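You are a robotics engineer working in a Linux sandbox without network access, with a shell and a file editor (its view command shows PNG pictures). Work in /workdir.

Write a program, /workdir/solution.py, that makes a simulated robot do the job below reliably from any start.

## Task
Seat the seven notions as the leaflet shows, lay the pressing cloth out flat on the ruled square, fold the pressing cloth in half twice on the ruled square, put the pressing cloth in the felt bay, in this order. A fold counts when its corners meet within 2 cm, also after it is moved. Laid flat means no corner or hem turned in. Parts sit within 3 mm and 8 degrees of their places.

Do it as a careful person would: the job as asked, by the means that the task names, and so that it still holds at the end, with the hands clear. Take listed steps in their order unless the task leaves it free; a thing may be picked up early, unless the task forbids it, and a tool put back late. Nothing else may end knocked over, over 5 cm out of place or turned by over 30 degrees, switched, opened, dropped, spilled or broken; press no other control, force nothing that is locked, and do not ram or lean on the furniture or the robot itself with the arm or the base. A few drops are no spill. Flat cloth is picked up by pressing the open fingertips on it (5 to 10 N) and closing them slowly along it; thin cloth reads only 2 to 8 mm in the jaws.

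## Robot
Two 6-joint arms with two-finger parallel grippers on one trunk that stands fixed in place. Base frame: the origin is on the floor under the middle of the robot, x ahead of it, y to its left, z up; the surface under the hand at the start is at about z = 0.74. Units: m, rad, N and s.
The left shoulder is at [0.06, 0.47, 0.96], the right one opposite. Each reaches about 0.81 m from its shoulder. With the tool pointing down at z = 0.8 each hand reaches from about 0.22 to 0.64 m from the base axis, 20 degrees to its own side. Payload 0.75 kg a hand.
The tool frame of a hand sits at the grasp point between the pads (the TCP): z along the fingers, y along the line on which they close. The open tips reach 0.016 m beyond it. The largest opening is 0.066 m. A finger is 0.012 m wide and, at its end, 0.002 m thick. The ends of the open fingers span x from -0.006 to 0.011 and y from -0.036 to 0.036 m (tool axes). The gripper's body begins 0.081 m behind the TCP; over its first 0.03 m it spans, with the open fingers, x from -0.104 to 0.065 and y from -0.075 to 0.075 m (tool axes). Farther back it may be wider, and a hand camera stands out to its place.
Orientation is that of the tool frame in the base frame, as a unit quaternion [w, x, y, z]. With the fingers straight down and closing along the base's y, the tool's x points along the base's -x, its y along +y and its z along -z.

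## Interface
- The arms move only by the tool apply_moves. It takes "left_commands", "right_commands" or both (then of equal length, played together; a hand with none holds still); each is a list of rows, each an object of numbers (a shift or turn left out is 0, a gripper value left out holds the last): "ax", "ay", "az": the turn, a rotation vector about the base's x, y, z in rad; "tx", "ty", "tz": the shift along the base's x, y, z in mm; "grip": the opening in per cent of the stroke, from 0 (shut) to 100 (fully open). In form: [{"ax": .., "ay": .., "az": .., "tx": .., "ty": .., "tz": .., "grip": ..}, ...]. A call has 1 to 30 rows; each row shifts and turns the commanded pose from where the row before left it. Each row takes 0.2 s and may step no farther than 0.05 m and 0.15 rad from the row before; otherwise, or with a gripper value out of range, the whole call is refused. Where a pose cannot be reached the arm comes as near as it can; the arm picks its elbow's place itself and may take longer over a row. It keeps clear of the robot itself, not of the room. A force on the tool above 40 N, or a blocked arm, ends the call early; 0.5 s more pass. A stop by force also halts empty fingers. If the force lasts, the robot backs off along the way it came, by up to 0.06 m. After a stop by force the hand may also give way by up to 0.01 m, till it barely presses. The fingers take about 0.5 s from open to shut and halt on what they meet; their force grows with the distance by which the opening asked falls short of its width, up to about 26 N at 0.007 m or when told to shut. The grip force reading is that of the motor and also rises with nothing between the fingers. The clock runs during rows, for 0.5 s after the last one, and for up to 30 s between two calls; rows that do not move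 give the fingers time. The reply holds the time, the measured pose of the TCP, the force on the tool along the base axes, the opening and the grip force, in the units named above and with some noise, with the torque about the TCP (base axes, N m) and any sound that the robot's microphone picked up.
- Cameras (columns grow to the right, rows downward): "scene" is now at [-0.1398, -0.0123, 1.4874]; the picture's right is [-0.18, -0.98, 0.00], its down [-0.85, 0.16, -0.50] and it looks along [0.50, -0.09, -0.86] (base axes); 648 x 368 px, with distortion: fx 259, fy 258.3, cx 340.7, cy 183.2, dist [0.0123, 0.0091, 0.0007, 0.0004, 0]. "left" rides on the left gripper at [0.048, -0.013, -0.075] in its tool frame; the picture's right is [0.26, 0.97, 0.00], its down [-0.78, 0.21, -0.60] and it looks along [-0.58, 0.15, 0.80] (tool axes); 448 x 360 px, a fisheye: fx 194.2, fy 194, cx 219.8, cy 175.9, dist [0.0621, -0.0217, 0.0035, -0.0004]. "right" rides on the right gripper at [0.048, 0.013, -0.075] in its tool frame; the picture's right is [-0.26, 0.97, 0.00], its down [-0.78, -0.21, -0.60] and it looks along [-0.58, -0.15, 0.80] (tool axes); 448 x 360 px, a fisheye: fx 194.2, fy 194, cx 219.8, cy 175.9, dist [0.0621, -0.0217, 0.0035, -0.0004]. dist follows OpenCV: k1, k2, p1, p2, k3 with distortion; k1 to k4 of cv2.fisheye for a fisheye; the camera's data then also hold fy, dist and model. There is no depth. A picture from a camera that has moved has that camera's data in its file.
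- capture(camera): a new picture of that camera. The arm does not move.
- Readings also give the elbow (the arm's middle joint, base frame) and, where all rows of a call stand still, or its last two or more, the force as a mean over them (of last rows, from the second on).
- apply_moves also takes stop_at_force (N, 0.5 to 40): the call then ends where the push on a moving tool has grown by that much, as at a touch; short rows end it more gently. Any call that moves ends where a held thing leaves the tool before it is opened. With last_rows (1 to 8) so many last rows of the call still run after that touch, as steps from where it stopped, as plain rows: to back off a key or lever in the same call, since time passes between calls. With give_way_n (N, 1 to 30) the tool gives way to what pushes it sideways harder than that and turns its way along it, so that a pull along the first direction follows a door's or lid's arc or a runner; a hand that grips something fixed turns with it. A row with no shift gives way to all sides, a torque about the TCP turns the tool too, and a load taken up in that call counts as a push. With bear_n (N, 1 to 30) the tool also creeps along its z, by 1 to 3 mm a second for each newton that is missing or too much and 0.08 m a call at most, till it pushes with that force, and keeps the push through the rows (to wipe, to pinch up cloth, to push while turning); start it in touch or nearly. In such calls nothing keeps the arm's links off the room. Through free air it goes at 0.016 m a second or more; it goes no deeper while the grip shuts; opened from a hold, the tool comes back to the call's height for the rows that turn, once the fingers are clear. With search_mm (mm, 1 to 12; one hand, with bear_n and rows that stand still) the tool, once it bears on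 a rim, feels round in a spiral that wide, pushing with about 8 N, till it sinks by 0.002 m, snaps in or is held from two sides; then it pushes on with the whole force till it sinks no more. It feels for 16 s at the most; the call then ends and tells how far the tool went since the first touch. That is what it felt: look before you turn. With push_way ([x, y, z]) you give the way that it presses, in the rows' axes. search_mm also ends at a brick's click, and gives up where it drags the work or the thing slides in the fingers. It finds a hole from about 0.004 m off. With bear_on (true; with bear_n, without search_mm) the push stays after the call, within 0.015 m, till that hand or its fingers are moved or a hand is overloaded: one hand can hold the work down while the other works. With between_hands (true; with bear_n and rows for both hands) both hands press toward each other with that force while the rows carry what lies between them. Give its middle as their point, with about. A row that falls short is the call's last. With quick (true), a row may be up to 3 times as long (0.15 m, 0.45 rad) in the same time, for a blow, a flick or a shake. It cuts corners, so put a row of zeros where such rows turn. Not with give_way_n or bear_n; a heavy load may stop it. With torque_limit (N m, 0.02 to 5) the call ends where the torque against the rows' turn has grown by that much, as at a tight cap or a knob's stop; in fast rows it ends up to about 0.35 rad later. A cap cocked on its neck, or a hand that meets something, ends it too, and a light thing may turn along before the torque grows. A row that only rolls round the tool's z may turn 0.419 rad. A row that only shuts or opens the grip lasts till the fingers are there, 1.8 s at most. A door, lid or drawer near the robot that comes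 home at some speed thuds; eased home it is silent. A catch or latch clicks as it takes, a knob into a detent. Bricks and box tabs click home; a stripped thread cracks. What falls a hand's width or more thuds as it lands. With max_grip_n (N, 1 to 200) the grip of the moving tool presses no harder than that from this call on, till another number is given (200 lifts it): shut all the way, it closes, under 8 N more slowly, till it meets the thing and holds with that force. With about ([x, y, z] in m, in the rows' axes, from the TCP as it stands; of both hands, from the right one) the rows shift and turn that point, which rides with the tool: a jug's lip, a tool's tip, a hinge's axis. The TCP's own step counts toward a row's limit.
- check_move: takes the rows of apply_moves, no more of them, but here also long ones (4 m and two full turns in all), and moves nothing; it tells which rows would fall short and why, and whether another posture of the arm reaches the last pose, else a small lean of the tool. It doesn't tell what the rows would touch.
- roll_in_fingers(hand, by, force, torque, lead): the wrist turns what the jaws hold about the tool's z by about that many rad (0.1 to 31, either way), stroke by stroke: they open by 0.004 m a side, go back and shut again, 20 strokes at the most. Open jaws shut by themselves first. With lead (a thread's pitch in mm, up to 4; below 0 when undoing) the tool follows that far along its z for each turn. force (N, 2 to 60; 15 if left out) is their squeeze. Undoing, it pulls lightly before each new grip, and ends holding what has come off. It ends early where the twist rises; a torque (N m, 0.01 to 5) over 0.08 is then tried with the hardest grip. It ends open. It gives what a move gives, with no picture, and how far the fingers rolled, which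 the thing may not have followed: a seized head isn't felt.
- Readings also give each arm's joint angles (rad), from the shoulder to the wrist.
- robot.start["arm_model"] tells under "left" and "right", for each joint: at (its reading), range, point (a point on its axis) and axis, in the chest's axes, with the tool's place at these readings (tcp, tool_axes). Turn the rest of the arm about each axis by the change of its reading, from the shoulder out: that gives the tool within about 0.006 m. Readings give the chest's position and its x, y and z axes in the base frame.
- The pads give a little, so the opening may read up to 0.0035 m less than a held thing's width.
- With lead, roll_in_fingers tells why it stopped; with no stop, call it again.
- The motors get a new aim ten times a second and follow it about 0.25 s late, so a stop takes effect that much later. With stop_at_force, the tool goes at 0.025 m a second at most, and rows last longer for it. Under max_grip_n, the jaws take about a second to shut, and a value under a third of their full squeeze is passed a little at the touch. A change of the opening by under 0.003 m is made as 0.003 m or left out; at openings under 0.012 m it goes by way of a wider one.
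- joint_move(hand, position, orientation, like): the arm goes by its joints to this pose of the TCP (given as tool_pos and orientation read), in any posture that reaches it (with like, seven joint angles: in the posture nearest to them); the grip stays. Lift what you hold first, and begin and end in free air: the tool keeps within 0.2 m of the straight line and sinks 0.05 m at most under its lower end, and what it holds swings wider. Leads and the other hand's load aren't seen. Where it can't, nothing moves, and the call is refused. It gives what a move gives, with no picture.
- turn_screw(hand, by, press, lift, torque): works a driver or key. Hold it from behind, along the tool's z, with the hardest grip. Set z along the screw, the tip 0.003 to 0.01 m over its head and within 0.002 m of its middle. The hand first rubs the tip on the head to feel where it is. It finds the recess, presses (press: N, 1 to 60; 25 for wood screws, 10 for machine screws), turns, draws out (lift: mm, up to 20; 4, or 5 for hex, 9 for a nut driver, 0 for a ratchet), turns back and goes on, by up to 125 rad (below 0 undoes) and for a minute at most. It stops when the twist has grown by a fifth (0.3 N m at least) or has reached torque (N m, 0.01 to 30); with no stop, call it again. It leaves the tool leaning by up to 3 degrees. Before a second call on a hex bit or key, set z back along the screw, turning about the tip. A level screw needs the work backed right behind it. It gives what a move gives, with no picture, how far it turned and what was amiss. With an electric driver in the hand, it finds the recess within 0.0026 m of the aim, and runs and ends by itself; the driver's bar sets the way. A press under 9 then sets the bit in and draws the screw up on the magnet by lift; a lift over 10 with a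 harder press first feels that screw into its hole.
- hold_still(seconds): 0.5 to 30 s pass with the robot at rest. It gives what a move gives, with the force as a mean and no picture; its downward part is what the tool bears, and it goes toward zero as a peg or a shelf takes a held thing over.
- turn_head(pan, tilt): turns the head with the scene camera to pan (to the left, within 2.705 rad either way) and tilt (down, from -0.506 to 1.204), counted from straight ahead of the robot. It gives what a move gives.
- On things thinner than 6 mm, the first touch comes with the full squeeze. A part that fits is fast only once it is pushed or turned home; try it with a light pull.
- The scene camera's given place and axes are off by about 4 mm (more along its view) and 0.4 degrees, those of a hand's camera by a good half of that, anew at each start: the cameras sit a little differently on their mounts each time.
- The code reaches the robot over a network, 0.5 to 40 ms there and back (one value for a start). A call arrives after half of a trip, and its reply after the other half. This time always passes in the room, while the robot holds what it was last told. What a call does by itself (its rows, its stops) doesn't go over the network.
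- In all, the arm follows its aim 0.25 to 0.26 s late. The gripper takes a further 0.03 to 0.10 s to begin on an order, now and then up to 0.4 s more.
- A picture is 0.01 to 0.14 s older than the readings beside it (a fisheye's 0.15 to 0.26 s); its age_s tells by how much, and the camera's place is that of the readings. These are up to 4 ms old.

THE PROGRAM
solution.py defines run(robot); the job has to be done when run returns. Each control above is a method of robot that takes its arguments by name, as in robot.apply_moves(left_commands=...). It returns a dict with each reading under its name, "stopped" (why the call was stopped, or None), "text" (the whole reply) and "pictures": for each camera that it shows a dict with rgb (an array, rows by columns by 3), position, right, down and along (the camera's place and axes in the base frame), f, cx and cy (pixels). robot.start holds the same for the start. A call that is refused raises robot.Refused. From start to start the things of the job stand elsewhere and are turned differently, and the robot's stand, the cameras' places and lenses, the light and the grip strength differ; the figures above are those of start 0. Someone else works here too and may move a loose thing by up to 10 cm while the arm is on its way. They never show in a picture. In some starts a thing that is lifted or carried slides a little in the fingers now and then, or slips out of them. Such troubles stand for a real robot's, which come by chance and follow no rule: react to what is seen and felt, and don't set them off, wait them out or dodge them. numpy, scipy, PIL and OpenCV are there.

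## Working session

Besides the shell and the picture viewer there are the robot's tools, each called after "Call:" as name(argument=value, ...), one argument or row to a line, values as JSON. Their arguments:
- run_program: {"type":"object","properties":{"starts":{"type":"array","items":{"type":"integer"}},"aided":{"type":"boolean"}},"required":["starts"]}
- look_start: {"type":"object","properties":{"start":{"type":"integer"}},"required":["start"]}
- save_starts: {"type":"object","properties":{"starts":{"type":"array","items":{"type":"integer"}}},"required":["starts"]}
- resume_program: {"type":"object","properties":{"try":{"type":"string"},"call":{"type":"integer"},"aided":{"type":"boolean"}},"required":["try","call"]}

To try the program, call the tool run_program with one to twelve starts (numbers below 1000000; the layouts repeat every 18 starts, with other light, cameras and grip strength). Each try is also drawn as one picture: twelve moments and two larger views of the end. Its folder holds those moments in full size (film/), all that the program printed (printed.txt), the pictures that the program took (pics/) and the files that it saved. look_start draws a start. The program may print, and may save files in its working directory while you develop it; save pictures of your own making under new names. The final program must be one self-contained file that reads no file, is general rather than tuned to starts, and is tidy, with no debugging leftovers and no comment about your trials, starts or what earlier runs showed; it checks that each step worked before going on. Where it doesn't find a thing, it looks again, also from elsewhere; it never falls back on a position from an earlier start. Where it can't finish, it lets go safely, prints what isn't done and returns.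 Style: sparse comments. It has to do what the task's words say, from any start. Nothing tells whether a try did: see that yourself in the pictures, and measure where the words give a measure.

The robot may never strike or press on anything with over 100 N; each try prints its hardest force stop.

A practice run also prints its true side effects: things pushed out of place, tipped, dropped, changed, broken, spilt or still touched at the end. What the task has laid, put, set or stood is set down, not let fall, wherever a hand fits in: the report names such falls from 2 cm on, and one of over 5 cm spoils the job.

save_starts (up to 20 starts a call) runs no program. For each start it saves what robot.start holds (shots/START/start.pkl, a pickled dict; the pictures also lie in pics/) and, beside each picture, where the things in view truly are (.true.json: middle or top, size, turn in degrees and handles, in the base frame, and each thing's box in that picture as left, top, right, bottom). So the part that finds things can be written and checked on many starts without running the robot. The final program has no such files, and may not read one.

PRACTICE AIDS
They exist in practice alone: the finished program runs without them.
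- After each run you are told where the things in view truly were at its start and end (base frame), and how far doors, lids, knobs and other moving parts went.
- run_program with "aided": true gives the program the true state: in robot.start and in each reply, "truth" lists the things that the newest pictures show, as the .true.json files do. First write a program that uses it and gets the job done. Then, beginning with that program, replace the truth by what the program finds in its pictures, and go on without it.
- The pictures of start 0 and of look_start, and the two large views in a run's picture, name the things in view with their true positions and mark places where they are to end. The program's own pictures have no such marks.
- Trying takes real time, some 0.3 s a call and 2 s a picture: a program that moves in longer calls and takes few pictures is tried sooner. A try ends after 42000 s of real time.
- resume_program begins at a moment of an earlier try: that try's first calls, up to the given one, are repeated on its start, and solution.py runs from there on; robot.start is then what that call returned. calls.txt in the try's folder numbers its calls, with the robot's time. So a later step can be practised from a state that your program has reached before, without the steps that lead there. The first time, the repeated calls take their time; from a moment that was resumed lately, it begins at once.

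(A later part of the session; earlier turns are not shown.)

Call:
resume_program(
  try="090_start3",
  call=322,
  aided=true,
)

```text
start 3: the program ran to its end; ended at 583 s after 32 calls; force stops 0; side effects: none; picture: runs/095_start3/film.png
truly, at the start (base frame, m): blue cotton reel middle [0.334, 0.115, 0.764], turned -46.0 degrees; red cotton reel middle [0.315, 0.236, 0.764], turned -20.0 degrees; black cotton reel middle [0.345, 0.179, 0.764], turned -22.0 degrees; tailors thimble middle [0.392, 0.263, 0.755], turned -48.0 degrees; round tape measure middle [0.455, 0.065, 0.751], turned -150.0 degrees; little pincushion middle [0.266, 0.125, 0.763], turned 104.0 degrees; chalk pen middle [0.252, 0.062, 0.776], turned -48.0 degrees; pressing cloth middle [0.52, 0.241, 0.756], its own corners [[0.473, 0.346, 0.741], [0.46, 0.2, 0.74], [0.578, 0.187, 0.741], [0.589, 0.336, 0.741]], 30% lying open; ruled square top [0.4, -0.18, 0.74], turned -90.0 degrees; felt bay top [0.475, -0.515, 0.748], turned -90.0 degrees; pink notions tray middle [0.312, 0.165, 0.746], turned -90.0 degrees; leaflet middle [0.701, -0.163, 0.873], turned -93.0 degrees; wooden fitting tray middle [0.41, -0.515, 0.758], turned -90.0 degrees
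truly, at the end (base frame, m): blue cotton reel middle [0.334, 0.115, 0.764], turned -46.0 degrees; red cotton reel middle [0.315, 0.236, 0.764], turned -20.0 degrees; black cotton reel middle [0.345, 0.179, 0.764], turned -22.0 degrees; tailors thimble middle [0.392, 0.263, 0.755], turned -48.0 degrees; round tape measure middle [0.44, 0.035, 0.751], turned 168.0 degrees; little pincushion middle [0.266, 0.125, 0.763], turned 104.0 degrees; chalk pen middle [0.252, 0.062, 0.776], turned -48.0 degrees; pressing cloth middle [0.325, -0.109, 0.745], its own corners [[0.399, -0.185, 0.745], [0.387, -0.179, 0.742], [0.387, -0.196, 0.741], [0.366, -0.19, 0.741]], 27% lying open; ruled square top [0.4, -0.18, 0.74], turned -90.0 degrees; felt bay top [0.475, -0.515, 0.748], turned -90.0 degrees; wooden fitting tray middle [0.41, -0.515, 0.758], turned -90.0 degrees; pink notions tray middle [0.312, 0.165, 0.746], turned -90.0 degrees
2 start [[0, -8, 5], [-13, -1, 2], [-14, -17, 1], [-35, -10, 1]] top z 29 [29.6, 30.3]
   [call 12 stop] None ['right hand out of reach, approached as far as the arm can: row 10 (row 10: the arm would meet the other arm; short by 0.005 m and 0.07 rad)']
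   [call 13 stop] None ['right hand out of reach, approached as far as the arm can: row 1 (row 1: the arm would meet the other arm; short by 0.049 m and 0.052 rad)']
   [call 14 stop] None ['right hand out of reach, approached as far as the arm can: row 1 (row 1: the arm would meet the other arm; short by 0.049 m and 0.035 rad)']
15 pressed [[0, -8, 4], [-13, -1, 2], [-14, -18, 1], [-35, -11, 1]] top z 28 [0.0, 0.0]
   [call 17 stop] None ['left hand out of reach, approached as far as the arm can: row 4 (row 4: the arm would meet the other arm; short by 0.013 m and 0.0 rad)']
   [call 18 stop] None ['right hand out of reach, approached as far as the arm can: row 1 (row 1: the arm would meet the other arm; short by 0.011 m and 0.017 rad)']
   [call 19 stop] None ['right hand out of reach, approached as far as the arm can: row 1 (row 1: the arm would meet the other arm; short by 0.049 m and 0.052 rad)']
   [call 20 stop] None ['left hand out of reach, approached as far as the arm can: row 1 (row 1: the arm would meet the other arm; short by 0.015 m and 0.0 rad)']
23 pressed [[-1, -4, 5], [-13, 1, 2], [-13, -16, 1], [-34, -10, 1]] top z 21 [0.0, 0.0]
   [call 25 stop] stopped in row 7 (left hand): the arm was blocked (hand on the other arm); the commanded pose is now the measured one []
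32 ironed [[-1, -5, 5], [-13, 1, 2], [-13, -16, 1], [-34, -10, 1]] top z 22 [0.0, 65.6]
gaps {'01': (13, 14), '02': (16, 17), '03': (33, 34), '12': (17, 17), '13': (24, 24), '23': (22, 22)}
```

```bash
cd /workdir && cat > hz.py <<'EOF'
from dev import *
V=[v for r in sys.argv[1].split(',') for v in views(r) if v.fisheye and v.tag.startswith(tuple(sys.argv[2].split(',')))]
show('a',montage([label(big(upright(v)[150:350,90:370],1.8),f'{v.call} {v.tag}') for v in V],3,1.0))
EOF
sed 's/hw.py/hz.py/' v2.sh > v4.sh; chmod +x v4.sh; ./v4.sh 095 : held
```

```text
(no output)
```

View /workdir/view/a.png

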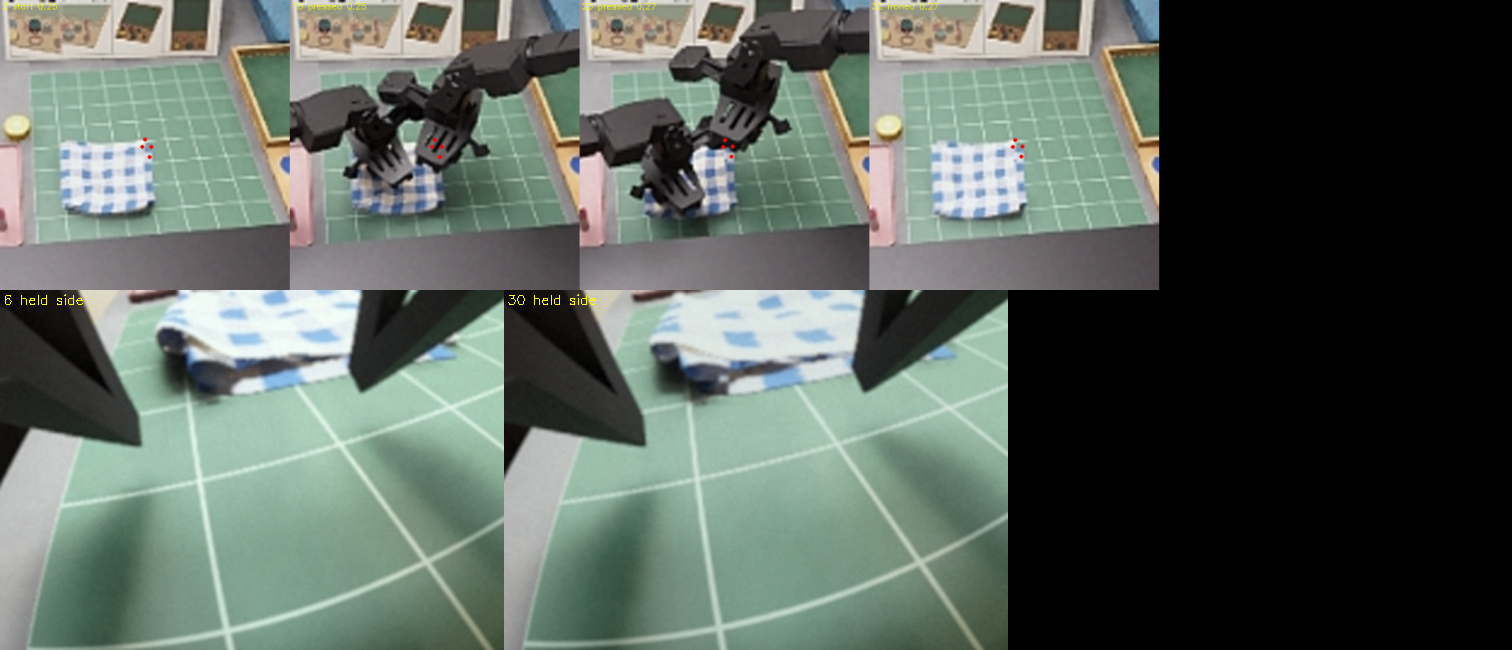

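```bash
cd /workdir && cat > e52.py <<'EOF'
K=dict(linset=0.03,rinset=0.024,W=0.066,lift=0.02,lean=0.1,RW=0.05,load=8,pace=0.008,dx=0.0,lpace=0.008,lload=10); K.update(Q)
def body(robot):
    rig,L,R=resume(robot); m=rig.mat
    c=survey(rig).sheet(); brief("strip"); C=own(rig); C=C[np.argsort(C[:,0])]; A,B=C[2:].mean(0),C[:2].mean(0)
    b=at_height((A+B)/2,TABLE); n=np.cross(UP,unit(at_height(A-B,0))); a=b+n*(((c[0].p+c[3].p)/2-b)@n)
    P['inset']=0; P.update(K.get('P',{})); d=unit(A-B)*K['dx']
    c=Crease(rig,a-n*K['linset']+d,b+n*K['rinset']+d,-1,m([-0.1,0,0]))
    print([mm(p) for p in c.ends.values()],[int(np.degrees(length(yaw_and_lean(p.R)[1]))) for p in c.poses.values()])
    hover(rig,c.poses); [look_on_mat(rig,a) for a in rig.arms]
    l={L:c.poses[L]}; gather(rig,l,K['W'],K['lload'],K['lpace']); brief('left')
    tip=l[L]([0,0,TIP]); lean0=length(yaw_and_lean(l[L].R)[1])
    if K['lift']:
        Rr=tool_axes(bearing(c.along),(lean0+K['lean'])*c.along[:2]); rig.move({L:Pose(tip+UP*K['lift']-Rr@[0,0,TIP],Rr)},0.008); brief('up')
    keep('held',rig.look(R))
    sh=((own(rig).mean(0)+d-c.ends[R])@c.ahead); print('shift',round(1e3*sh)); 
    r={R:c.poses[R].shifted(sh*c.ahead)}
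    press(rig,r,{R:K['RW']},K['load']); keep('held',rig.look(R))
    for _ in range(4):
        if rig.grip({R:0.0},int(R.width/K['pace'])+1): break
        rig.play({R:[R.pose.shifted(UP*(r[R].p[2]-R.pose.p[2]))]*2},loads=K['load'])
    brief('right'); keep('held',rig.look(R))
    c.carry((0,0.03),(0,0.07)); brief('tent'); print([mm(tip_of(a)) for a in rig.arms]); keep('held',rig.look(R))
    c.carry((0,c.drop+0.02),(c.start,c.drop+0.025,P['back'][0])); rig.pause(1.0)
    brief('hanging'); keep('held',rig.look(R)); c.lay(); rig.park(*rig.arms); brief('laid'); gaps(rig); mark(rig,'fold 2')
    side_look(rig,own(rig).mean(0)-[0.08,-0.01,0])
EOF
./p.sh e52.py 088 'Q={}'
```

```text
(no output)
```

Call:
resume_program(
  try="088_start3",
  call=284,
  aided=true,
)

```text
start 3: the program ran to its end; ended at 542 s after 50 calls; force stops 0; side effects: none; picture: runs/096_start3/film.png
truly, at the start (base frame, m): blue cotton reel middle [0.334, 0.115, 0.764], turned -46.0 degrees; red cotton reel middle [0.315, 0.236, 0.764], turned -20.0 degrees; black cotton reel middle [0.345, 0.179, 0.764], turned -22.0 degrees; tailors thimble middle [0.392, 0.263, 0.755], turned -48.0 degrees; round tape measure middle [0.455, 0.065, 0.751], turned -150.0 degrees; little pincushion middle [0.266, 0.125, 0.763], turned 104.0 degrees; chalk pen middle [0.252, 0.062, 0.776], turned -48.0 degrees; pressing cloth middle [0.52, 0.241, 0.756], its own corners [[0.473, 0.346, 0.741], [0.46, 0.2, 0.74], [0.578, 0.187, 0.741], [0.589, 0.336, 0.741]], 30% lying open; ruled square top [0.4, -0.18, 0.74], turned -90.0 degrees; felt bay top [0.475, -0.515, 0.748], turned -90.0 degrees; pink notions tray middle [0.312, 0.165, 0.746], turned -90.0 degrees; leaflet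 middle [0.701, -0.163, 0.873], turned -93.0 degrees; wooden fitting tray middle [0.41, -0.515, 0.758], turned -90.0 degrees
truly, at the end (base frame, m): blue cotton reel middle [0.334, 0.115, 0.764], turned -46.0 degrees; red cotton reel middle [0.315, 0.236, 0.764], turned -20.0 degrees; black cotton reel middle [0.345, 0.179, 0.764], turned -22.0 degrees; tailors thimble middle [0.392, 0.263, 0.755], turned -48.0 degrees; round tape measure middle [0.44, 0.035, 0.751], turned 168.0 degrees; little pincushion middle [0.266, 0.125, 0.763], turned 104.0 degrees; chalk pen middle [0.252, 0.062, 0.776], turned -48.0 degrees; pressing cloth middle [0.347, -0.1, 0.744], its own corners [[0.421, -0.174, 0.745], [0.431, -0.156, 0.742], [0.435, -0.162, 0.741], [0.403, -0.17, 0.741]], 28% lying open; ruled square top [0.4, -0.18, 0.74], turned -90.0 degrees; felt bay top [0.475, -0.515, 0.748], turned -90.0 degrees; wooden fitting tray middle [0.41, -0.515, 0.758], turned -90.0 degrees; leaflet middle [0.701, -0.163, 0.873], turned -93.0 degrees; pink notions tray middle [0.312, 0.165, 0.746], turned -90.0 degrees
4 strip [[170, 6, 6], [167, 16, 1], [-128, 7, 1], [-127, 3, 1]] top z 14 [0.0, 0.0]
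[[17, 126, 0], [20, 32, 0]] [31, 31]
15 left [[163, 41, 5], [161, 48, 1], [-127, 24, 1], [-125, 23, 1]] top z 22 [2.4, 66.0]
17 up [[163, 39, 3], [161, 47, 1], [-127, 25, 1], [-118, 24, 1]] top z 31 [2.4, 66.0]
shift 0
29 right [[144, 15, 2], [153, 33, 1], [-103, 4, 1], [-81, 0, 1]] top z 34 [2.4, 5.1]
33 tent [[103, -2, 1], [115, 15, 1], [-85, 3, 1], [-61, -1, 1]] top z 94 [2.4, 2.4]
[[18, 125, 70], [17, 31, 71]]
38 hanging [[201, 15, 31], [182, 40, 17], [171, 22, 9], [171, 16, 36]] top z 175 [2.4, 2.4]
46 laid [[21, 6, 5], [31, 24, 2], [35, 18, 1], [3, 10, 1]] top z 28 [30.3, 29.6]
gaps {'01': (21, 21), '02': (18, 19), '03': (18, 19), '12': (7, 7), '13': (31, 31), '23': (33, 33)}
== call 46 t 535.1 fold 2
```

```bash
cd /workdir && ./v4.sh 096 2: held
```

```text
(no output)
```

View /workdir/view/a.png

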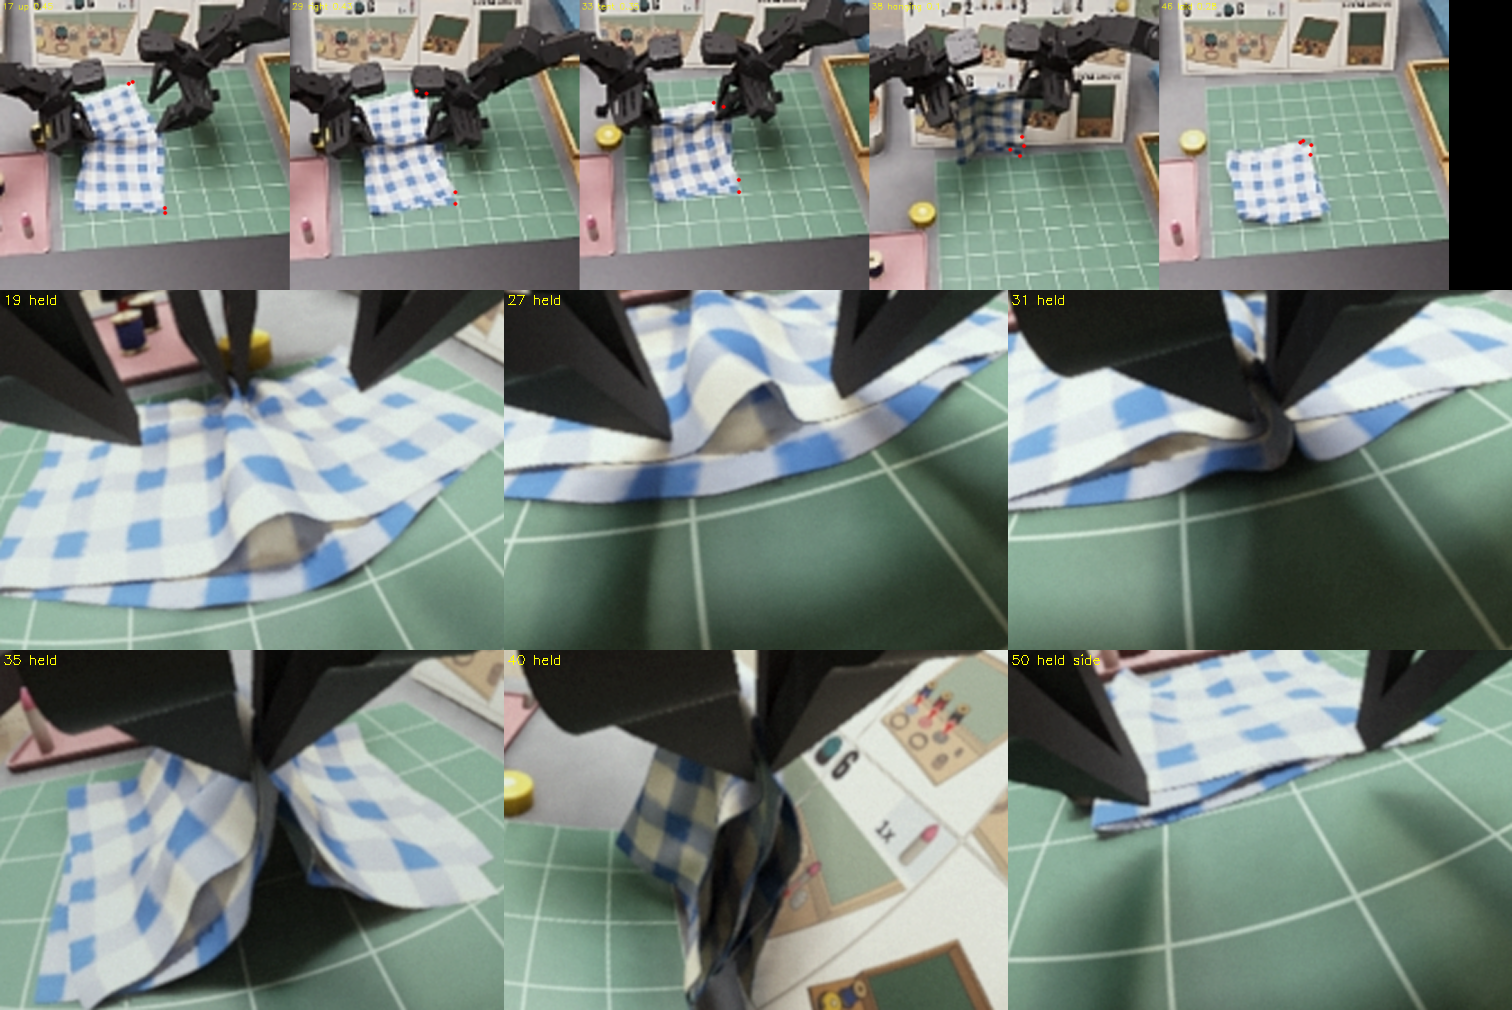

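```bash
cd /workdir && ./p.sh e52.py 088 'Q=dict(linset=0.016,rinset=0.009,lift=0,RW=0.042)'
```

```text
(no output)
```

Call:
resume_program(
  try="088_start3",
  call=284,
  aided=true,
)

```text
start 3: the program ran to its end; ended at 540 s after 48 calls; force stops 0; side effects: none; picture: runs/097_start3/film.png
truly, at the start (base frame, m): blue cotton reel middle [0.334, 0.115, 0.764], turned -46.0 degrees; red cotton reel middle [0.315, 0.236, 0.764], turned -20.0 degrees; black cotton reel middle [0.345, 0.179, 0.764], turned -22.0 degrees; tailors thimble middle [0.392, 0.263, 0.755], turned -48.0 degrees; round tape measure middle [0.455, 0.065, 0.751], turned -150.0 degrees; little pincushion middle [0.266, 0.125, 0.763], turned 104.0 degrees; chalk pen middle [0.252, 0.062, 0.776], turned -48.0 degrees; pressing cloth middle [0.52, 0.241, 0.756], its own corners [[0.473, 0.346, 0.741], [0.46, 0.2, 0.74], [0.578, 0.187, 0.741], [0.589, 0.336, 0.741]], 30% lying open; ruled square top [0.4, -0.18, 0.74], turned -90.0 degrees; felt bay top [0.475, -0.515, 0.748], turned -90.0 degrees; pink notions tray middle [0.312, 0.165, 0.746], turned -90.0 degrees; leaflet middle [0.701, -0.163, 0.873], turned -93.0 degrees; wooden fitting tray middle [0.41, -0.515, 0.758], turned -90.0 degrees
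truly, at the end (base frame, m): blue cotton reel middle [0.334, 0.115, 0.764], turned -46.0 degrees; red cotton reel middle [0.315, 0.236, 0.764], turned -20.0 degrees; black cotton reel middle [0.345, 0.179, 0.764], turned -22.0 degrees; tailors thimble middle [0.392, 0.263, 0.755], turned -48.0 degrees; round tape measure middle [0.44, 0.035, 0.751], turned 168.0 degrees; little pincushion middle [0.266, 0.125, 0.763], turned 104.0 degrees; chalk pen middle [0.252, 0.062, 0.776], turned -48.0 degrees; pressing cloth middle [0.359, -0.082, 0.746], its own corners [[0.429, -0.172, 0.743], [0.46, -0.099, 0.741], [0.473, -0.058, 0.741], [0.403, -0.174, 0.742]], 33% lying open; ruled square top [0.4, -0.18, 0.74], turned -90.0 degrees; felt bay top [0.475, -0.515, 0.748], turned -90.0 degrees; pink notions tray middle [0.312, 0.165, 0.746], turned -90.0 degrees; leaflet middle [0.701, -0.163, 0.873], turned -93.0 degrees; wooden fitting tray middle [0.41, -0.515, 0.758], turned -90.0 degrees
4 strip [[170, 6, 6], [167, 16, 1], [-128, 7, 1], [-127, 3, 1]] top z 14 [0.0, 0.0]
[[17, 140, 0], [20, 17, 0]] [26, 26]
17 left [[169, 46, 4], [165, 54, 1], [-126, 33, 1], [-124, 31, 1]] top z 27 [2.4, 66.0]
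shift 1
27 right [[158, 34, 3], [164, 54, 1], [-104, 14, 1], [-107, 16, 1]] top z 29 [2.4, 1.4]
31 tent [[122, 13, 4], [139, 42, 1], [-90, 22, 1], [-83, 20, 1]] top z 91 [2.4, 1.4]
[[18, 138, 71], [19, 13, 69]]
36 hanging [[191, 34, 17], [173, 92, 1], [146, 126, 1], [151, 26, 34]] top z 179 [2.4, 1.4]
44 laid [[29, 8, 3], [60, 81, 1], [73, 122, 1], [3, 6, 2]] top z 28 [29.9, 29.6]
gaps {'01': (79, 79), '03': (26, 26), '12': (43, 43), '13': (94, 94)}
== call 44 t 533.1 fold 2
```

```bash
cd /workdir && ./v4.sh 097 1: held
```

```text
(no output)
```

View /workdir/view/a.png

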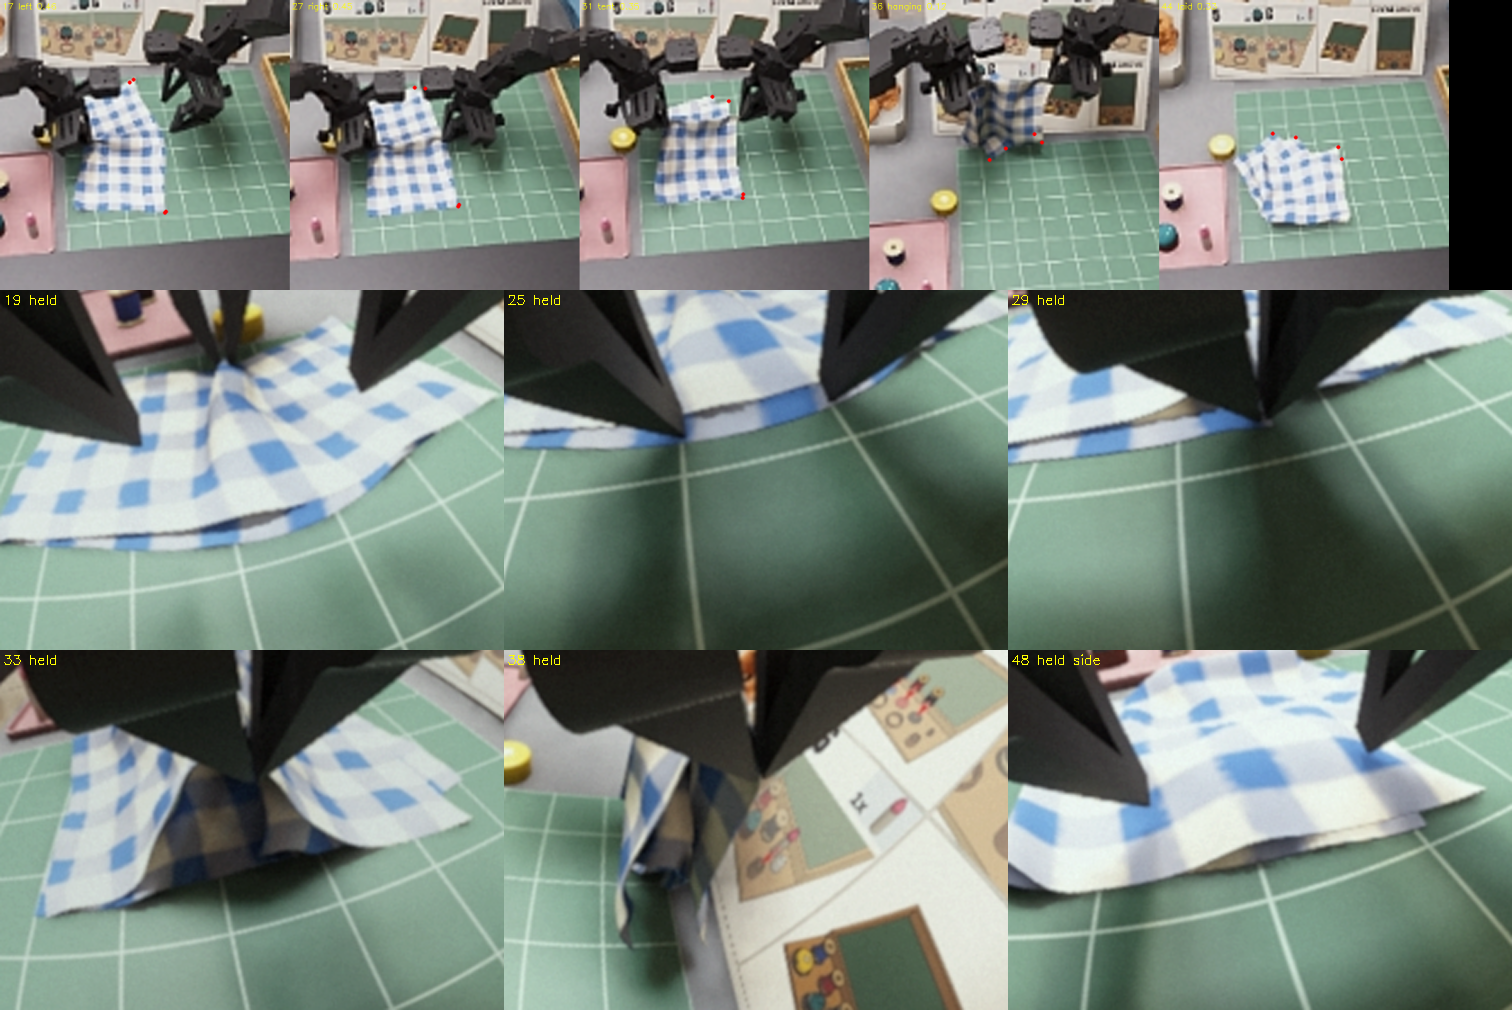

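```bash
cd /workdir && for r in 054 055 056 057 058 059 060 063 064 065 066 067 068; do echo "=== $r"; f=$(ls -d runs/${r}_*|head -1); awk '/^def body/{p=1} p' $f/solution.py | head -14 | cut -c1-230; grep -h "^gaps\|\[\[" $f/printed.txt | cut -c1-150 | tail -5; done
```

```text
=== 054
def body(robot):
    rig,L,R=resume(robot); m=rig.mat
    watch('peel'); watch('carry_tips'); loud_tips(); loud_loads()
    C=survey(rig).sheet()
    assert fold(rig,C,{L:0.012,R:0.026},L)
    closeup(rig,R,own(rig,0),'folded')
    C=survey(rig).sheet(); DEV('laid'); gaps(rig); mark(rig,'folded')
15 mid peel [[176, 10, 4], [162, 5, 1], [-112, 1, 15], [-116, 7, 1]] 0.5 0.757 [0.0, 0.0017]
      tips [[-87, 113, 50], [-111, 31, 6]]
17 mid carry_tips [[176, 10, 4], [162, 5, 1], [-9, -5, 114], [-118, 4, 1]] 0.45 0.855 [0.0, 0.0017]
      tips [[-14, 132, 106], [-14, 26, 105]]
=== 055
def body(robot):
    rig,L,R=resume(robot); m=rig.mat
    watchm(Fold,'peel','r'); watchm(Fold,'carry'); loud_tips(); loud_loads(); loud_square()
    print(fold_in_half(rig,[0.034,0.038],[0.012,0.026],True))
    rig.park(L); closeup(rig,R,own(rig,0),'folded')
    C=survey(rig).sheet(); DEV('laid'); gaps(rig); mark(rig,'folded')
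      tips [[144, 141, 17], [136, 38, 16]] True
37 mid carry [[169, 27, 3], [158, 21, 7], [140, 34, 13], [139, 32, 7]] 0.23 0.777 [0.002, 0.002]
      tips [[153, 145, 13], [138, 50, 11]] True
53 laid [[171, 20, 3], [161, 14, 4], [133, 27, 18], [123, 28, 8]] 0.25 0.775 [0.0238, 0.066]
gaps {'01': (12, 12), '02': (39, 41), '03': (49, 49), '12': (31, 34), '13': (40, 41), '23': (10, 14)}
=== 056
def body(robot):
    rig,L,R=resume(robot); m=rig.mat
    DEV('laid'); rig.pause(30); DEV('laid'); rig.pause(30); DEV('laid')
    closeup(rig,R,own(rig,2),'before')
    C=survey(rig).sheet()
    paths={}
    for arm, corner in zip(rig.arms, C):
        spot = corner.p + np.array([0.04, 0.035]) @ fold_axes(arm, corner)
        paths[arm]=[fingertip(arm,spot+[0,arm.side*0.003*t,0]) for t in np.linspace(0,1,4)]
    starts = {arm: path[0] for arm, path in paths.items()}
    hover(rig, starts, 0.0); DEV('mid'); press(rig, starts, 0.0); DEV('mid'); rig.play(paths, loads=6.0); DEV('mid'); lift(rig,L,R)
    closeup(rig,R,own(rig,2),'after'); rig.park(L,R); DEV('laid')
6 laid [[130, 145, 4], [131, 129, 1], [104, -142, 29], [129, -154, 1]] 0.5 0.769 [0.0303, 0.0299]
14 mid [[130, 145, 4], [131, 129, 1], [104, -142, 29], [129, -154, 1]] 0.5 0.769 [0.0, 0.0]
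21 mid [[130, 145, 4], [131, 128, 1], [104, -142, 29], [129, -154, 1]] 0.5 0.769 [0.0, 0.0]
23 mid [[131, 146, 4], [132, 130, 1], [105, -141, 29], [130, -152, 1]] 0.49 0.769 [0.0, 0.0]
29 laid [[131, 147, 4], [131, 130, 1], [115, -145, 25], [129, -151, 1]] 0.5 0.765 [0.0, 0.066]
=== 057
def body(robot):
    rig,L,R=resume(robot); m=rig.mat
    C=survey(rig).sheet(); f=Fold(rig,C,BITE_,[0.012,0.026])
    f.near[L]=Corner(m([-0.130,0.146,0]),C[0].hems); f.near[R]=Corner(m([-0.119,0.002,0]),C[1].hems)
    P=f.straddling()
    if MODE=='diag':
        c=f.near[L]; P[L]=touching(c.p+0.022*c.inward,bearing(c.inward),0.5); print('apart',apart(P,0.05))
    hover(rig,P); press(rig,P,0.05 if MODE=='diag' else f.opening); shut_slowly(rig,L); print('L',L.width)
    pin=tip_of(R)+[f.opening/2,0,0]; span=tip_of(L)-pin; az0=bearing(span); r=length(span)
    y0,l0=yaw_and_lean(L.pose.R)
    for t in (0.33,0.66,1):
        az=az0+(np.radians(AZ)-az0)*t; el=np.radians(EL)*np.sqrt(t)
        p=pin+r*(1+TENS*t)*(np.cos(el)*heading(az)+UP*np.sin(el))
        R_=tool_axes(y0+TW*t,l0+(np.array([0,-0.6])-l0)*t); pose=Pose(p-R_@[0,0,TIP],R_); assert apart({L:pose,R:R.pose},0.04)>0.008
18 mid [[180, 14, 4], [165, 9, 1], [-114, 14, 13], [-118, 14, 3]] 0.42 0.808 [0.002, 0.0435]
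23 mid [[161, -1, 4], [150, -4, 2], [-105, 6, 34], [-107, 12, 31]] 0.39 0.807 [0.002, 0.002]
=== 058
def body(robot):
    rig,L,R=resume(robot); m=rig.mat
    C=survey(rig).sheet(); f=Fold(rig,C,BITE_,[0.012,0.026])
    f.near[L]=Corner(m([-0.130,0.146,0]),C[0].hems); f.near[R]=Corner(m([-0.119,0.002,0]),C[1].hems)
    P=f.straddling()
    if MODE=='diag':
        c=f.near[L]; P[L]=touching(c.p+0.022*c.inward,bearing(c.inward),0.5); print('apart',apart(P,0.05))
    hover(rig,P); press(rig,P,0.05 if MODE=='diag' else f.opening); shut_slowly(rig,L); print('L',L.width)
    pin=tip_of(R)+[f.opening/2,0,0]; span=tip_of(L)-pin; az0=bearing(span); r=length(span)
    y0,l0=yaw_and_lean(L.pose.R)
    for t in (0.33,0.66,1):
        az=az0+(np.radians(AZ)-az0)*t; el=np.radians(EL)*np.sqrt(t)
        p=pin+r*(1+TENS*t)*(np.cos(el)*heading(az)+UP*np.sin(el))
        R_=tool_axes(y0+TW*t,l0+(np.array([0,-0.6])-l0)*t); pose=Pose(p-R_@[0,0,TIP],R_); assert apart({L:pose,R:R.pose},0.04)>0.008
19 mid [[181, 13, 4], [166, 7, 1], [-114, 18, 16], [-109, 26, 12]] 0.4 0.809 [0.002, 0.0496]
24 mid [[148, -12, 4], [139, -13, 3], [-113, 43, 38], [-113, 36, 32]] 0.37 0.809 [0.002, 0.002]
=== 059
def body(robot):
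    rig,L,R=resume(robot); m=rig.mat
    loud_tips()
    _p=Fold.peel
    def peel(s): _p(s); keep('held',rig.look(R)); DEV('mid peel')
    Fold.peel=peel
    _l=lift
    def l(*a,**k): keep('held',rig.look(R)); DEV('mid open'); _l(*a,**k)
    globals()['lift']=l
    _s=Rig.settle
    def st(s,g,w=0.001,t=8):
        r=_s(s,g,w,t)
        if t==3: keep('held',rig.look(R)); DEV('mid down'); print([mm(tip_of(a)) for a in rig.arms])
        return r
35 mid down [[168, 4, 4], [156, -5, 4], [141, -1, 38], [138, 5, 22]] 0.25 0.78 [0.0017, 0.0024]
[[140, 119, 14], [138, 13, 13]]
40 mid open [[167, 2, 3], [155, -7, 4], [167, -5, 24], [144, -3, 18]] 0.26 0.768 [0.0245, 0.0241]
48 laid [[167, 2, 3], [155, -7, 4], [167, -7, 22], [144, -3, 17]] 0.26 0.77 [0.0245, 0.066]
gaps {'01': (15, 15), '02': (9, 21), '03': (24, 27), '12': (12, 22), '13': (12, 17), '23': (23, 24)}
=== 060
def body(robot):
    rig,L,R=resume(robot); m=rig.mat
    loud_tips()
    _p=Fold.peel
    def peel(s): _p(s); keep('held',rig.look(R)); DEV('mid peel')
    Fold.peel=peel
    _l=lift
    def l(*a,**k): keep('held',rig.look(R)); DEV('mid open'); _l(*a,**k)
    globals()['lift']=l
    _s=Rig.settle
    def st(s,g,w=0.001,t=8):
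        r=_s(s,g,w,t)
        if t==3: keep('held',rig.look(R)); DEV('mid down'); print([mm(tip_of(a)) for a in rig.arms])
        return r
35 mid down [[170, 7, 2], [161, -2, 4], [133, 8, 34], [134, 12, 19]] 0.24 0.781 [0.0017, 0.002]
[[132, 124, 11], [134, 32, 11]]
40 mid open [[170, 7, 1], [161, -2, 4], [160, 8, 44], [132, 8, 20]] 0.25 0.784 [0.0238, 0.0245]
48 laid [[170, 7, 2], [161, -2, 4], [166, 6, 36], [126, 3, 29]] 0.25 0.781 [0.0238, 0.066]
gaps {'01': (13, 13), '02': (4, 34), '03': (44, 52), '12': (9, 33), '13': (35, 43), '23': (40, 41)}
=== 063
def body(robot):
    rig,L,R=resume(robot); m=rig.mat
    DEV('start'); C=own(rig)
    closed=np.array([C[:,0].mean()-0.148,0,0])
    mid=at_height(C.mean(0),TABLE)+np.array([-0.148+FROM,0,0])
    print('mid',mm(mid))
    for lean in np.arange(0,0.7,0.03):
        pose=touching(mid,0.0,lean)
        if R.reaches(pose): break
    print('lean',lean)
    hover(rig,{R:pose},W)
    above=pose.shifted(UP*0.008); rig.move({R:[pose.shifted(UP*0.03),above]},0.02,{R:W}); rig.settle({R:above},0.0015,4)
    rig.play({R:[pose.shifted(UP*z) for z in (0.005,0.002,0,0,0)]},loads=np.array([0,0,0,0.5,1])*F)
    if not rig.grip({R:0.0},ROWS): rig.grip({R:0.0},4)
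2 start [[130, 145, 4], [131, 129, 1], [104, -142, 29], [129, -154, 1]] 0.5 0.769 [0.0303, 0.0299]
11 shut [[125, 129, 4], [124, 105, 2], [72, -120, 30], [99, -135, 1]] 0.4 0.781 [0.0303, 0.0031]
15 up 40 [[121, 115, 3], [121, 92, 2], [85, -122, 27], [99, -130, 1]] 0.37 0.811 [0.0303, 0.0027]
19 up 100 [[118, 58, 4], [119, 37, 1], [92, -82, 1], [95, -79, 1]] 0.22 0.864 [0.0303, 0.0027]
23 up 160 [[110, 0, 17], [111, 5, 39], [94, -35, 22], [94, -7, 21]] 0.1 0.922 [0.0303, 0.0027]
=== 064
def body(robot):
    rig,L,R=resume(robot); m=rig.mat
    DEV('start'); c=survey(rig).sheet()
    print([mm(k.p)[:2] for k in c],[mm(k.tip)[:2] for k in c])
    a,b=(c[0].p+c[3].p)/2,(c[1].p+c[2].p)/2
    way=unit(b-a); pts={L:at_height(a+way*INS[0],TABLE),R:at_height(b-way*INS[1],TABLE)}
    poses=crease_poses(rig,pts,W)
    print([mm(p) for p in pts.values()],[(np.degrees(yaw_and_lean(p.R)[0]).round(),np.degrees(length(yaw_and_lean(p.R)[1])).round()) for p in poses.values()],apart(poses,W))
    hover(rig,poses,W); keep('held',rig.look(R)); keep('held',rig.look(L))
    press(rig,poses,dict.fromkeys(poses,W))
    if not rig.grip(dict.fromkeys(poses,0.0),12): rig.grip(dict.fromkeys(poses,0.0),4)
    DEV('shut'); keep('held',rig.look(R))
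    ahead=np.cross(UP,way)
    def at(x,z,back=0.0,wide=0.0):
29 half down [[100, 66, 6], [64, 13, 1], [38, 35, 2], [48, 103, 1]] 0.21 0.829 [0.002, 0.002]
31 down [[96, 72, 5], [64, 22, 1], [39, 33, 5], [44, 105, 1]] 0.24 0.806 [0.002, 0.002]
35 open [[96, 71, 5], [66, 21, 1], [39, 32, 2], [45, 106, 1]] 0.26 0.788 [0.0303, 0.0303]
47 laid [[96, 71, 5], [66, 21, 1], [39, 32, 2], [45, 106, 1]] 0.27 0.785 [0.0303, 0.066]
gaps {'01': (58, 58), '02': (69, 69), '03': (62, 62), '12': (29, 29), '13': (88, 88), '23': (74, 74)}
=== 065
def body(robot):
    rig,L,R=resume(robot); m=rig.mat
    for x,ins,W,F,lean,rows in TRIALS:
        DEV('start'); C0=own(rig); y=(C0[1]+(C0[2]-C0[1])*(C0[1,0]-m.p[0]-x)/(C0[1,0]-C0[2,0]))[1]
        pose=touching(np.array([m.p[0]+x,y+ins,TABLE]),np.pi/2,lean)
        pinch_at(rig,{R:pose},W,F,rows)
        DEV('shut'); C1=own(rig); print('  TRIAL',x,ins,W,F,lean,'lower',round(1e3*((C0-C1)[0,0]-(C0-C1)[3,0])),'top',round(1e3*((C0-C1)[1,0]-(C0-C1)[2,0])),'w',R.width)
        rig.move({R:R.pose.shifted(UP*0.02)},0.008); keep('held',rig.look(R))
        rig.move({R:pose.shifted(UP*0.004)},0.008); rig.play({R:[pose]*2},loads=np.array([0.5,1])*F)
        rig.grip({R:W},10); lift(rig,R)
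   forces [[1.0, 0.4, 20.3]] [[-2.1, -1.3, 0.2]] drift [[-1.8, 1.7, 2.5]]
28 shut [[160, -9, 4], [128, -20, 1], [-86, -2, 1], [-104, 2, 1]] 0.46 0.772 [0.0, 0.0024]
36 start [[156, -11, 4], [125, -21, 1], [-118, -4, 1], [-122, 0, 1]] 0.5 0.769 [0.0, 0.066]
   forces [[-3.8, -1.8, 17.2]] [[0.1, 0.9, 13.7]] drift [[2.3, 2.1, 1.6]]
42 shut [[127, -17, 5], [104, -13, 3], [-116, -11, 1], [-120, -7, 1]] 0.47 0.77 [0.0, 0.002]
=== 066
def body(robot):
    rig,L,R=resume(robot); m=rig.mat
    DEV('start'); c=survey(rig).sheet()
    print([mm(k.p)[:2] for k in c],[mm(k.tip)[:2] for k in c])
    a,b=(c[0].p+c[3].p)/2,(c[1].p+c[2].p)/2
    way=unit(b-a); pts={L:at_height(a+way*INS[0],TABLE),R:at_height(b-way*INS[1],TABLE)}
    poses=crease_poses(rig,pts,W)
    print([mm(p) for p in pts.values()],[(np.degrees(yaw_and_lean(p.R)[0]).round(),np.degrees(length(yaw_and_lean(p.R)[1])).round()) for p in poses.values()],apart(poses,W))
    pinch_at(rig,poses,W,F)
    DEV('shut'); keep('held',rig.look(R))
    ahead=np.cross(UP,way)
    def at(x,z,back=0.0,wide=0.0):
        out={}
        for arm,p in pts.items():
23 half down [[75, 10, 1], [71, 9, 5], [36, 33, 0], [60, 27, 1]] 0.16 0.842 [0.0024, 0.0031]
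25 down [[40, 9, 5], [24, 3, 1], [34, 34, 2], [27, 26, 2]] 0.22 0.784 [0.0027, 0.0031]
29 open [[39, 6, 5], [23, 0, 1], [34, 32, 1], [27, 25, 2]] 0.24 0.778 [0.0303, 0.0299]
42 laid [[37, 8, 5], [21, 3, 1], [32, 35, 1], [25, 28, 2]] 0.26 0.77 [0.0303, 0.066]
gaps {'01': (17, 17), '02': (27, 28), '03': (23, 24), '12': (34, 34), '13': (25, 25), '23': (10, 10)}
=== 067
def body(robot):
    rig,L,R=resume(robot); m=rig.mat
    DEV('start'); c=survey(rig).sheet()
    print([mm(k.p)[:2] for k in c],[mm(k.tip)[:2] for k in c])
    C=own(rig); P,Q=(C[0]+C[1])/2,(C[2]+C[3])/2
    b=at_height((P+Q)/2,TABLE); n=np.cross(UP,unit(at_height(P-Q,0))); a=b+n*(((c[0].p+c[3].p)/2-b)@n)
    way=unit(b-a); pts={L:at_height(a+way*INS[0],TABLE),R:at_height(b-way*INS[1],TABLE)}
    poses=crease_poses(rig,pts,W)
    print([mm(p) for p in pts.values()],[(np.degrees(yaw_and_lean(p.R)[0]).round(),np.degrees(length(yaw_and_lean(p.R)[1])).round()) for p in poses.values()],apart(poses,W))
    pinch_at(rig,poses,W,F)
    DEV('shut'); keep('held',rig.look(R))
    ahead=np.cross(UP,way)
    def at(x,z,back=0.0,wide=0.0):
        out={}
25 half down [[77, -2, 1], [60, 1, 4], [32, 17, 2], [53, 42, 1]] 0.18 0.842 [0.0024, 0.0027]
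27 down [[34, 5, 1], [18, 6, 3], [19, 17, 5], [26, 60, 5]] 0.19 0.781 [0.0024, 0.0027]
31 open [[32, -1, 1], [15, 2, 2], [17, 12, 5], [27, 55, 3]] 0.22 0.777 [0.0303, 0.0296]
40 laid [[30, 4, 3], [13, 7, 5], [18, 17, 6], [25, 60, 5]] 0.25 0.769 [0.0303, 0.0656]
gaps {'01': (17, 17), '02': (18, 18), '03': (56, 56), '12': (11, 11), '13': (54, 54), '23': (44, 44)}
=== 068
def body(robot):
    rig,L,R=resume(robot); m=rig.mat
    c=survey(rig).sheet(); C0=own(rig); P,Q=(C0[0]+C0[1])/2,(C0[2]+C0[3])/2
    b=at_height((P+Q)/2,TABLE); n=np.cross(UP,unit(at_height(P-Q,0))); a=b+n*(((c[0].p+c[3].p)/2-b)@n)
    way=unit(b-a); pts={L:at_height(a+way*INS[0],TABLE),R:at_height(b-way*INS[1],TABLE)}
    poses=crease_poses(rig,pts,W)
    hover(rig,poses,OPENING)
    if LOOK:
        for arm in rig.arms:
            before=arm.pose; v=look_on_mat(rig,arm); print(arm.name,v.sure,'corr',(1e3*before.twist_to(arm.pose)).round(1))
    above={a:p.shifted(UP*0.008) for a,p in poses.items()}
    rig.move({a:[p.shifted(UP*0.03),p] for a,p in above.items()},0.02,dict.fromkeys(poses,W)); rig.settle(above,0.0015,4)
    def tilt(): return [round(1e3*(a.pose([0,0.033,TIP])-a.pose([0,-0.033,TIP]))[2]*np.sign(a.pose.R[0,1]),2) for a in rig.arms]
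    print('far minus near tip height',tilt())
40 hanging [[35, 10, 30], [34, 10, 50], [1, 18, 32], [34, 17, 36]] 0.09 0.923 [0.0027, 0.0027]
```

```bash
cd /workdir && cat > e54.py <<'EOF'
def drive(rig,poses,w,rows,load):
    for _ in range(4):
        if rig.grip(dict.fromkeys(poses,w),rows): break
        rig.play({arm:[arm.pose.shifted(UP*(pose.p[2]-arm.pose.p[2]))]*2 for arm,pose in poses.items()},loads=load)
def body(robot):
    rig,L,R=resume(robot); m=rig.mat
    P.update(Q); c=survey(rig).sheet(); brief("strip"); C=own(rig); C=C[np.argsort(C[:,0])]; A,B=C[2:].mean(0),C[:2].mean(0)
    b=at_height((A+B)/2,TABLE); n=np.cross(UP,unit(at_height(A-B,0))); a=b+n*(((c[0].p+c[3].p)/2-b)@n)
    c=Crease(rig,a,b,-1,m([-0.1,0,0]))
    hover(rig,c.poses); [look_on_mat(rig,a) for a in rig.arms]
    for who,w0,load,steps in SEQ:
        poses={a:p for a,p in c.poses.items() if a.name[0] in who}
        if w0 is not None:
            if any(a.pose.p[2]<TABLE+0.03 for a in poses): rig.move({a:a.pose.shifted(UP*0.02) for a in poses},0.01)
            press(rig,poses,dict.fromkeys(poses,w0),load)
        for w,rows in steps:
            drive(rig,poses,w,rows,load); brief(f'{who} {w}'); keep('held',rig.look(R))
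    c.hang(); brief('hanging'); c.lay(); rig.park(*rig.arms); brief('laid'); gaps(rig); mark(rig,'fold 2')
    side_look(rig,own(rig).mean(0)-[0.08,0.01,0])
EOF
./p.sh e54.py 088 'Q={};SEQ=[("lr",0.066,10,[(0,2),(0.066,8)]),("lr",0.042,7,[(0.066,5)]),("lr",0.042,10,[(0,2)])]'
```

```text
(no output)
```

Call:
resume_program(
  try="088_start3",
  call=284,
  aided=true,
)

```text
start 3: the program ran to its end; ended at 561 s after 54 calls; force stops 0; side effects: none; picture: runs/098_start3/film.png
truly, at the start (base frame, m): blue cotton reel middle [0.334, 0.115, 0.764], turned -46.0 degrees; red cotton reel middle [0.315, 0.236, 0.764], turned -20.0 degrees; black cotton reel middle [0.345, 0.179, 0.764], turned -22.0 degrees; tailors thimble middle [0.392, 0.263, 0.755], turned -48.0 degrees; round tape measure middle [0.455, 0.065, 0.751], turned -150.0 degrees; little pincushion middle [0.266, 0.125, 0.763], turned 104.0 degrees; chalk pen middle [0.252, 0.062, 0.776], turned -48.0 degrees; pressing cloth middle [0.52, 0.241, 0.756], its own corners [[0.473, 0.346, 0.741], [0.46, 0.2, 0.74], [0.578, 0.187, 0.741], [0.589, 0.336, 0.741]], 30% lying open; ruled square top [0.4, -0.18, 0.74], turned -90.0 degrees; felt bay top [0.475, -0.515, 0.748], turned -90.0 degrees; pink notions tray middle [0.312, 0.165, 0.746], turned -90.0 degrees; leaflet middle [0.701, -0.163, 0.873], turned -93.0 degrees; wooden fitting tray middle [0.41, -0.515, 0.758], turned -90.0 degrees
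truly, at the end (base frame, m): blue cotton reel middle [0.334, 0.115, 0.764], turned -46.0 degrees; red cotton reel middle [0.315, 0.236, 0.764], turned -20.0 degrees; black cotton reel middle [0.345, 0.179, 0.764], turned -22.0 degrees; tailors thimble middle [0.392, 0.263, 0.755], turned -48.0 degrees; round tape measure middle [0.44, 0.035, 0.751], turned 168.0 degrees; little pincushion middle [0.266, 0.125, 0.763], turned 104.0 degrees; chalk pen middle [0.252, 0.062, 0.776], turned -48.0 degrees; pressing cloth middle [0.365, -0.051, 0.748], its own corners [[0.395, -0.206, 0.744], [0.453, 0.063, 0.755], [0.454, -0.04, 0.741], [0.418, -0.156, 0.748]], 40% lying open; ruled square top [0.4, -0.18, 0.74], turned -90.0 degrees; felt bay top [0.475, -0.515, 0.748], turned -90.0 degrees; pink notions tray middle [0.312, 0.165, 0.746], turned -90.0 degrees; leaflet middle [0.701, -0.163, 0.873], turned -93.0 degrees; wooden fitting tray middle [0.41, -0.515, 0.758], turned -90.0 degrees
4 strip [[170, 6, 6], [167, 16, 1], [-128, 7, 1], [-127, 3, 1]] top z 14 [0.0, 0.0]
16 lr 0 [[141, 8, 4], [149, 24, 1], [-102, 7, 1], [-99, 4, 1]] top z 23 [4.4, 8.2]
20 lr 0.066 [[163, 7, 4], [163, 21, 1], [-127, 8, 1], [-124, 5, 1]] top z 14 [64.9, 65.6]
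29 lr 0.066 [[163, 0, 5], [163, 13, 1], [-133, 16, 1], [-129, 15, 1]] top z 14 [64.9, 65.6]
39 lr 0 [[139, -9, 4], [149, 10, 1], [-121, 17, 1], [-116, 18, 2]] top z 23 [3.4, 2.0]
44 hanging [[200, -4, 26], [154, 129, 1], [87, 132, 2], [185, 40, 4]] top z 161 [1.7, 2.0]
50 laid [[-5, -26, 4], [53, 243, 15], [54, 140, 1], [18, 24, 8]] top z 32 [30.3, 29.6]
gaps {'03': (55, 55), '12': (103, 104)}
== call 50 t 554.6 fold 2
```

```bash
cd /workdir && ./v4.sh 098 2: held
```

```text
(no output)
```

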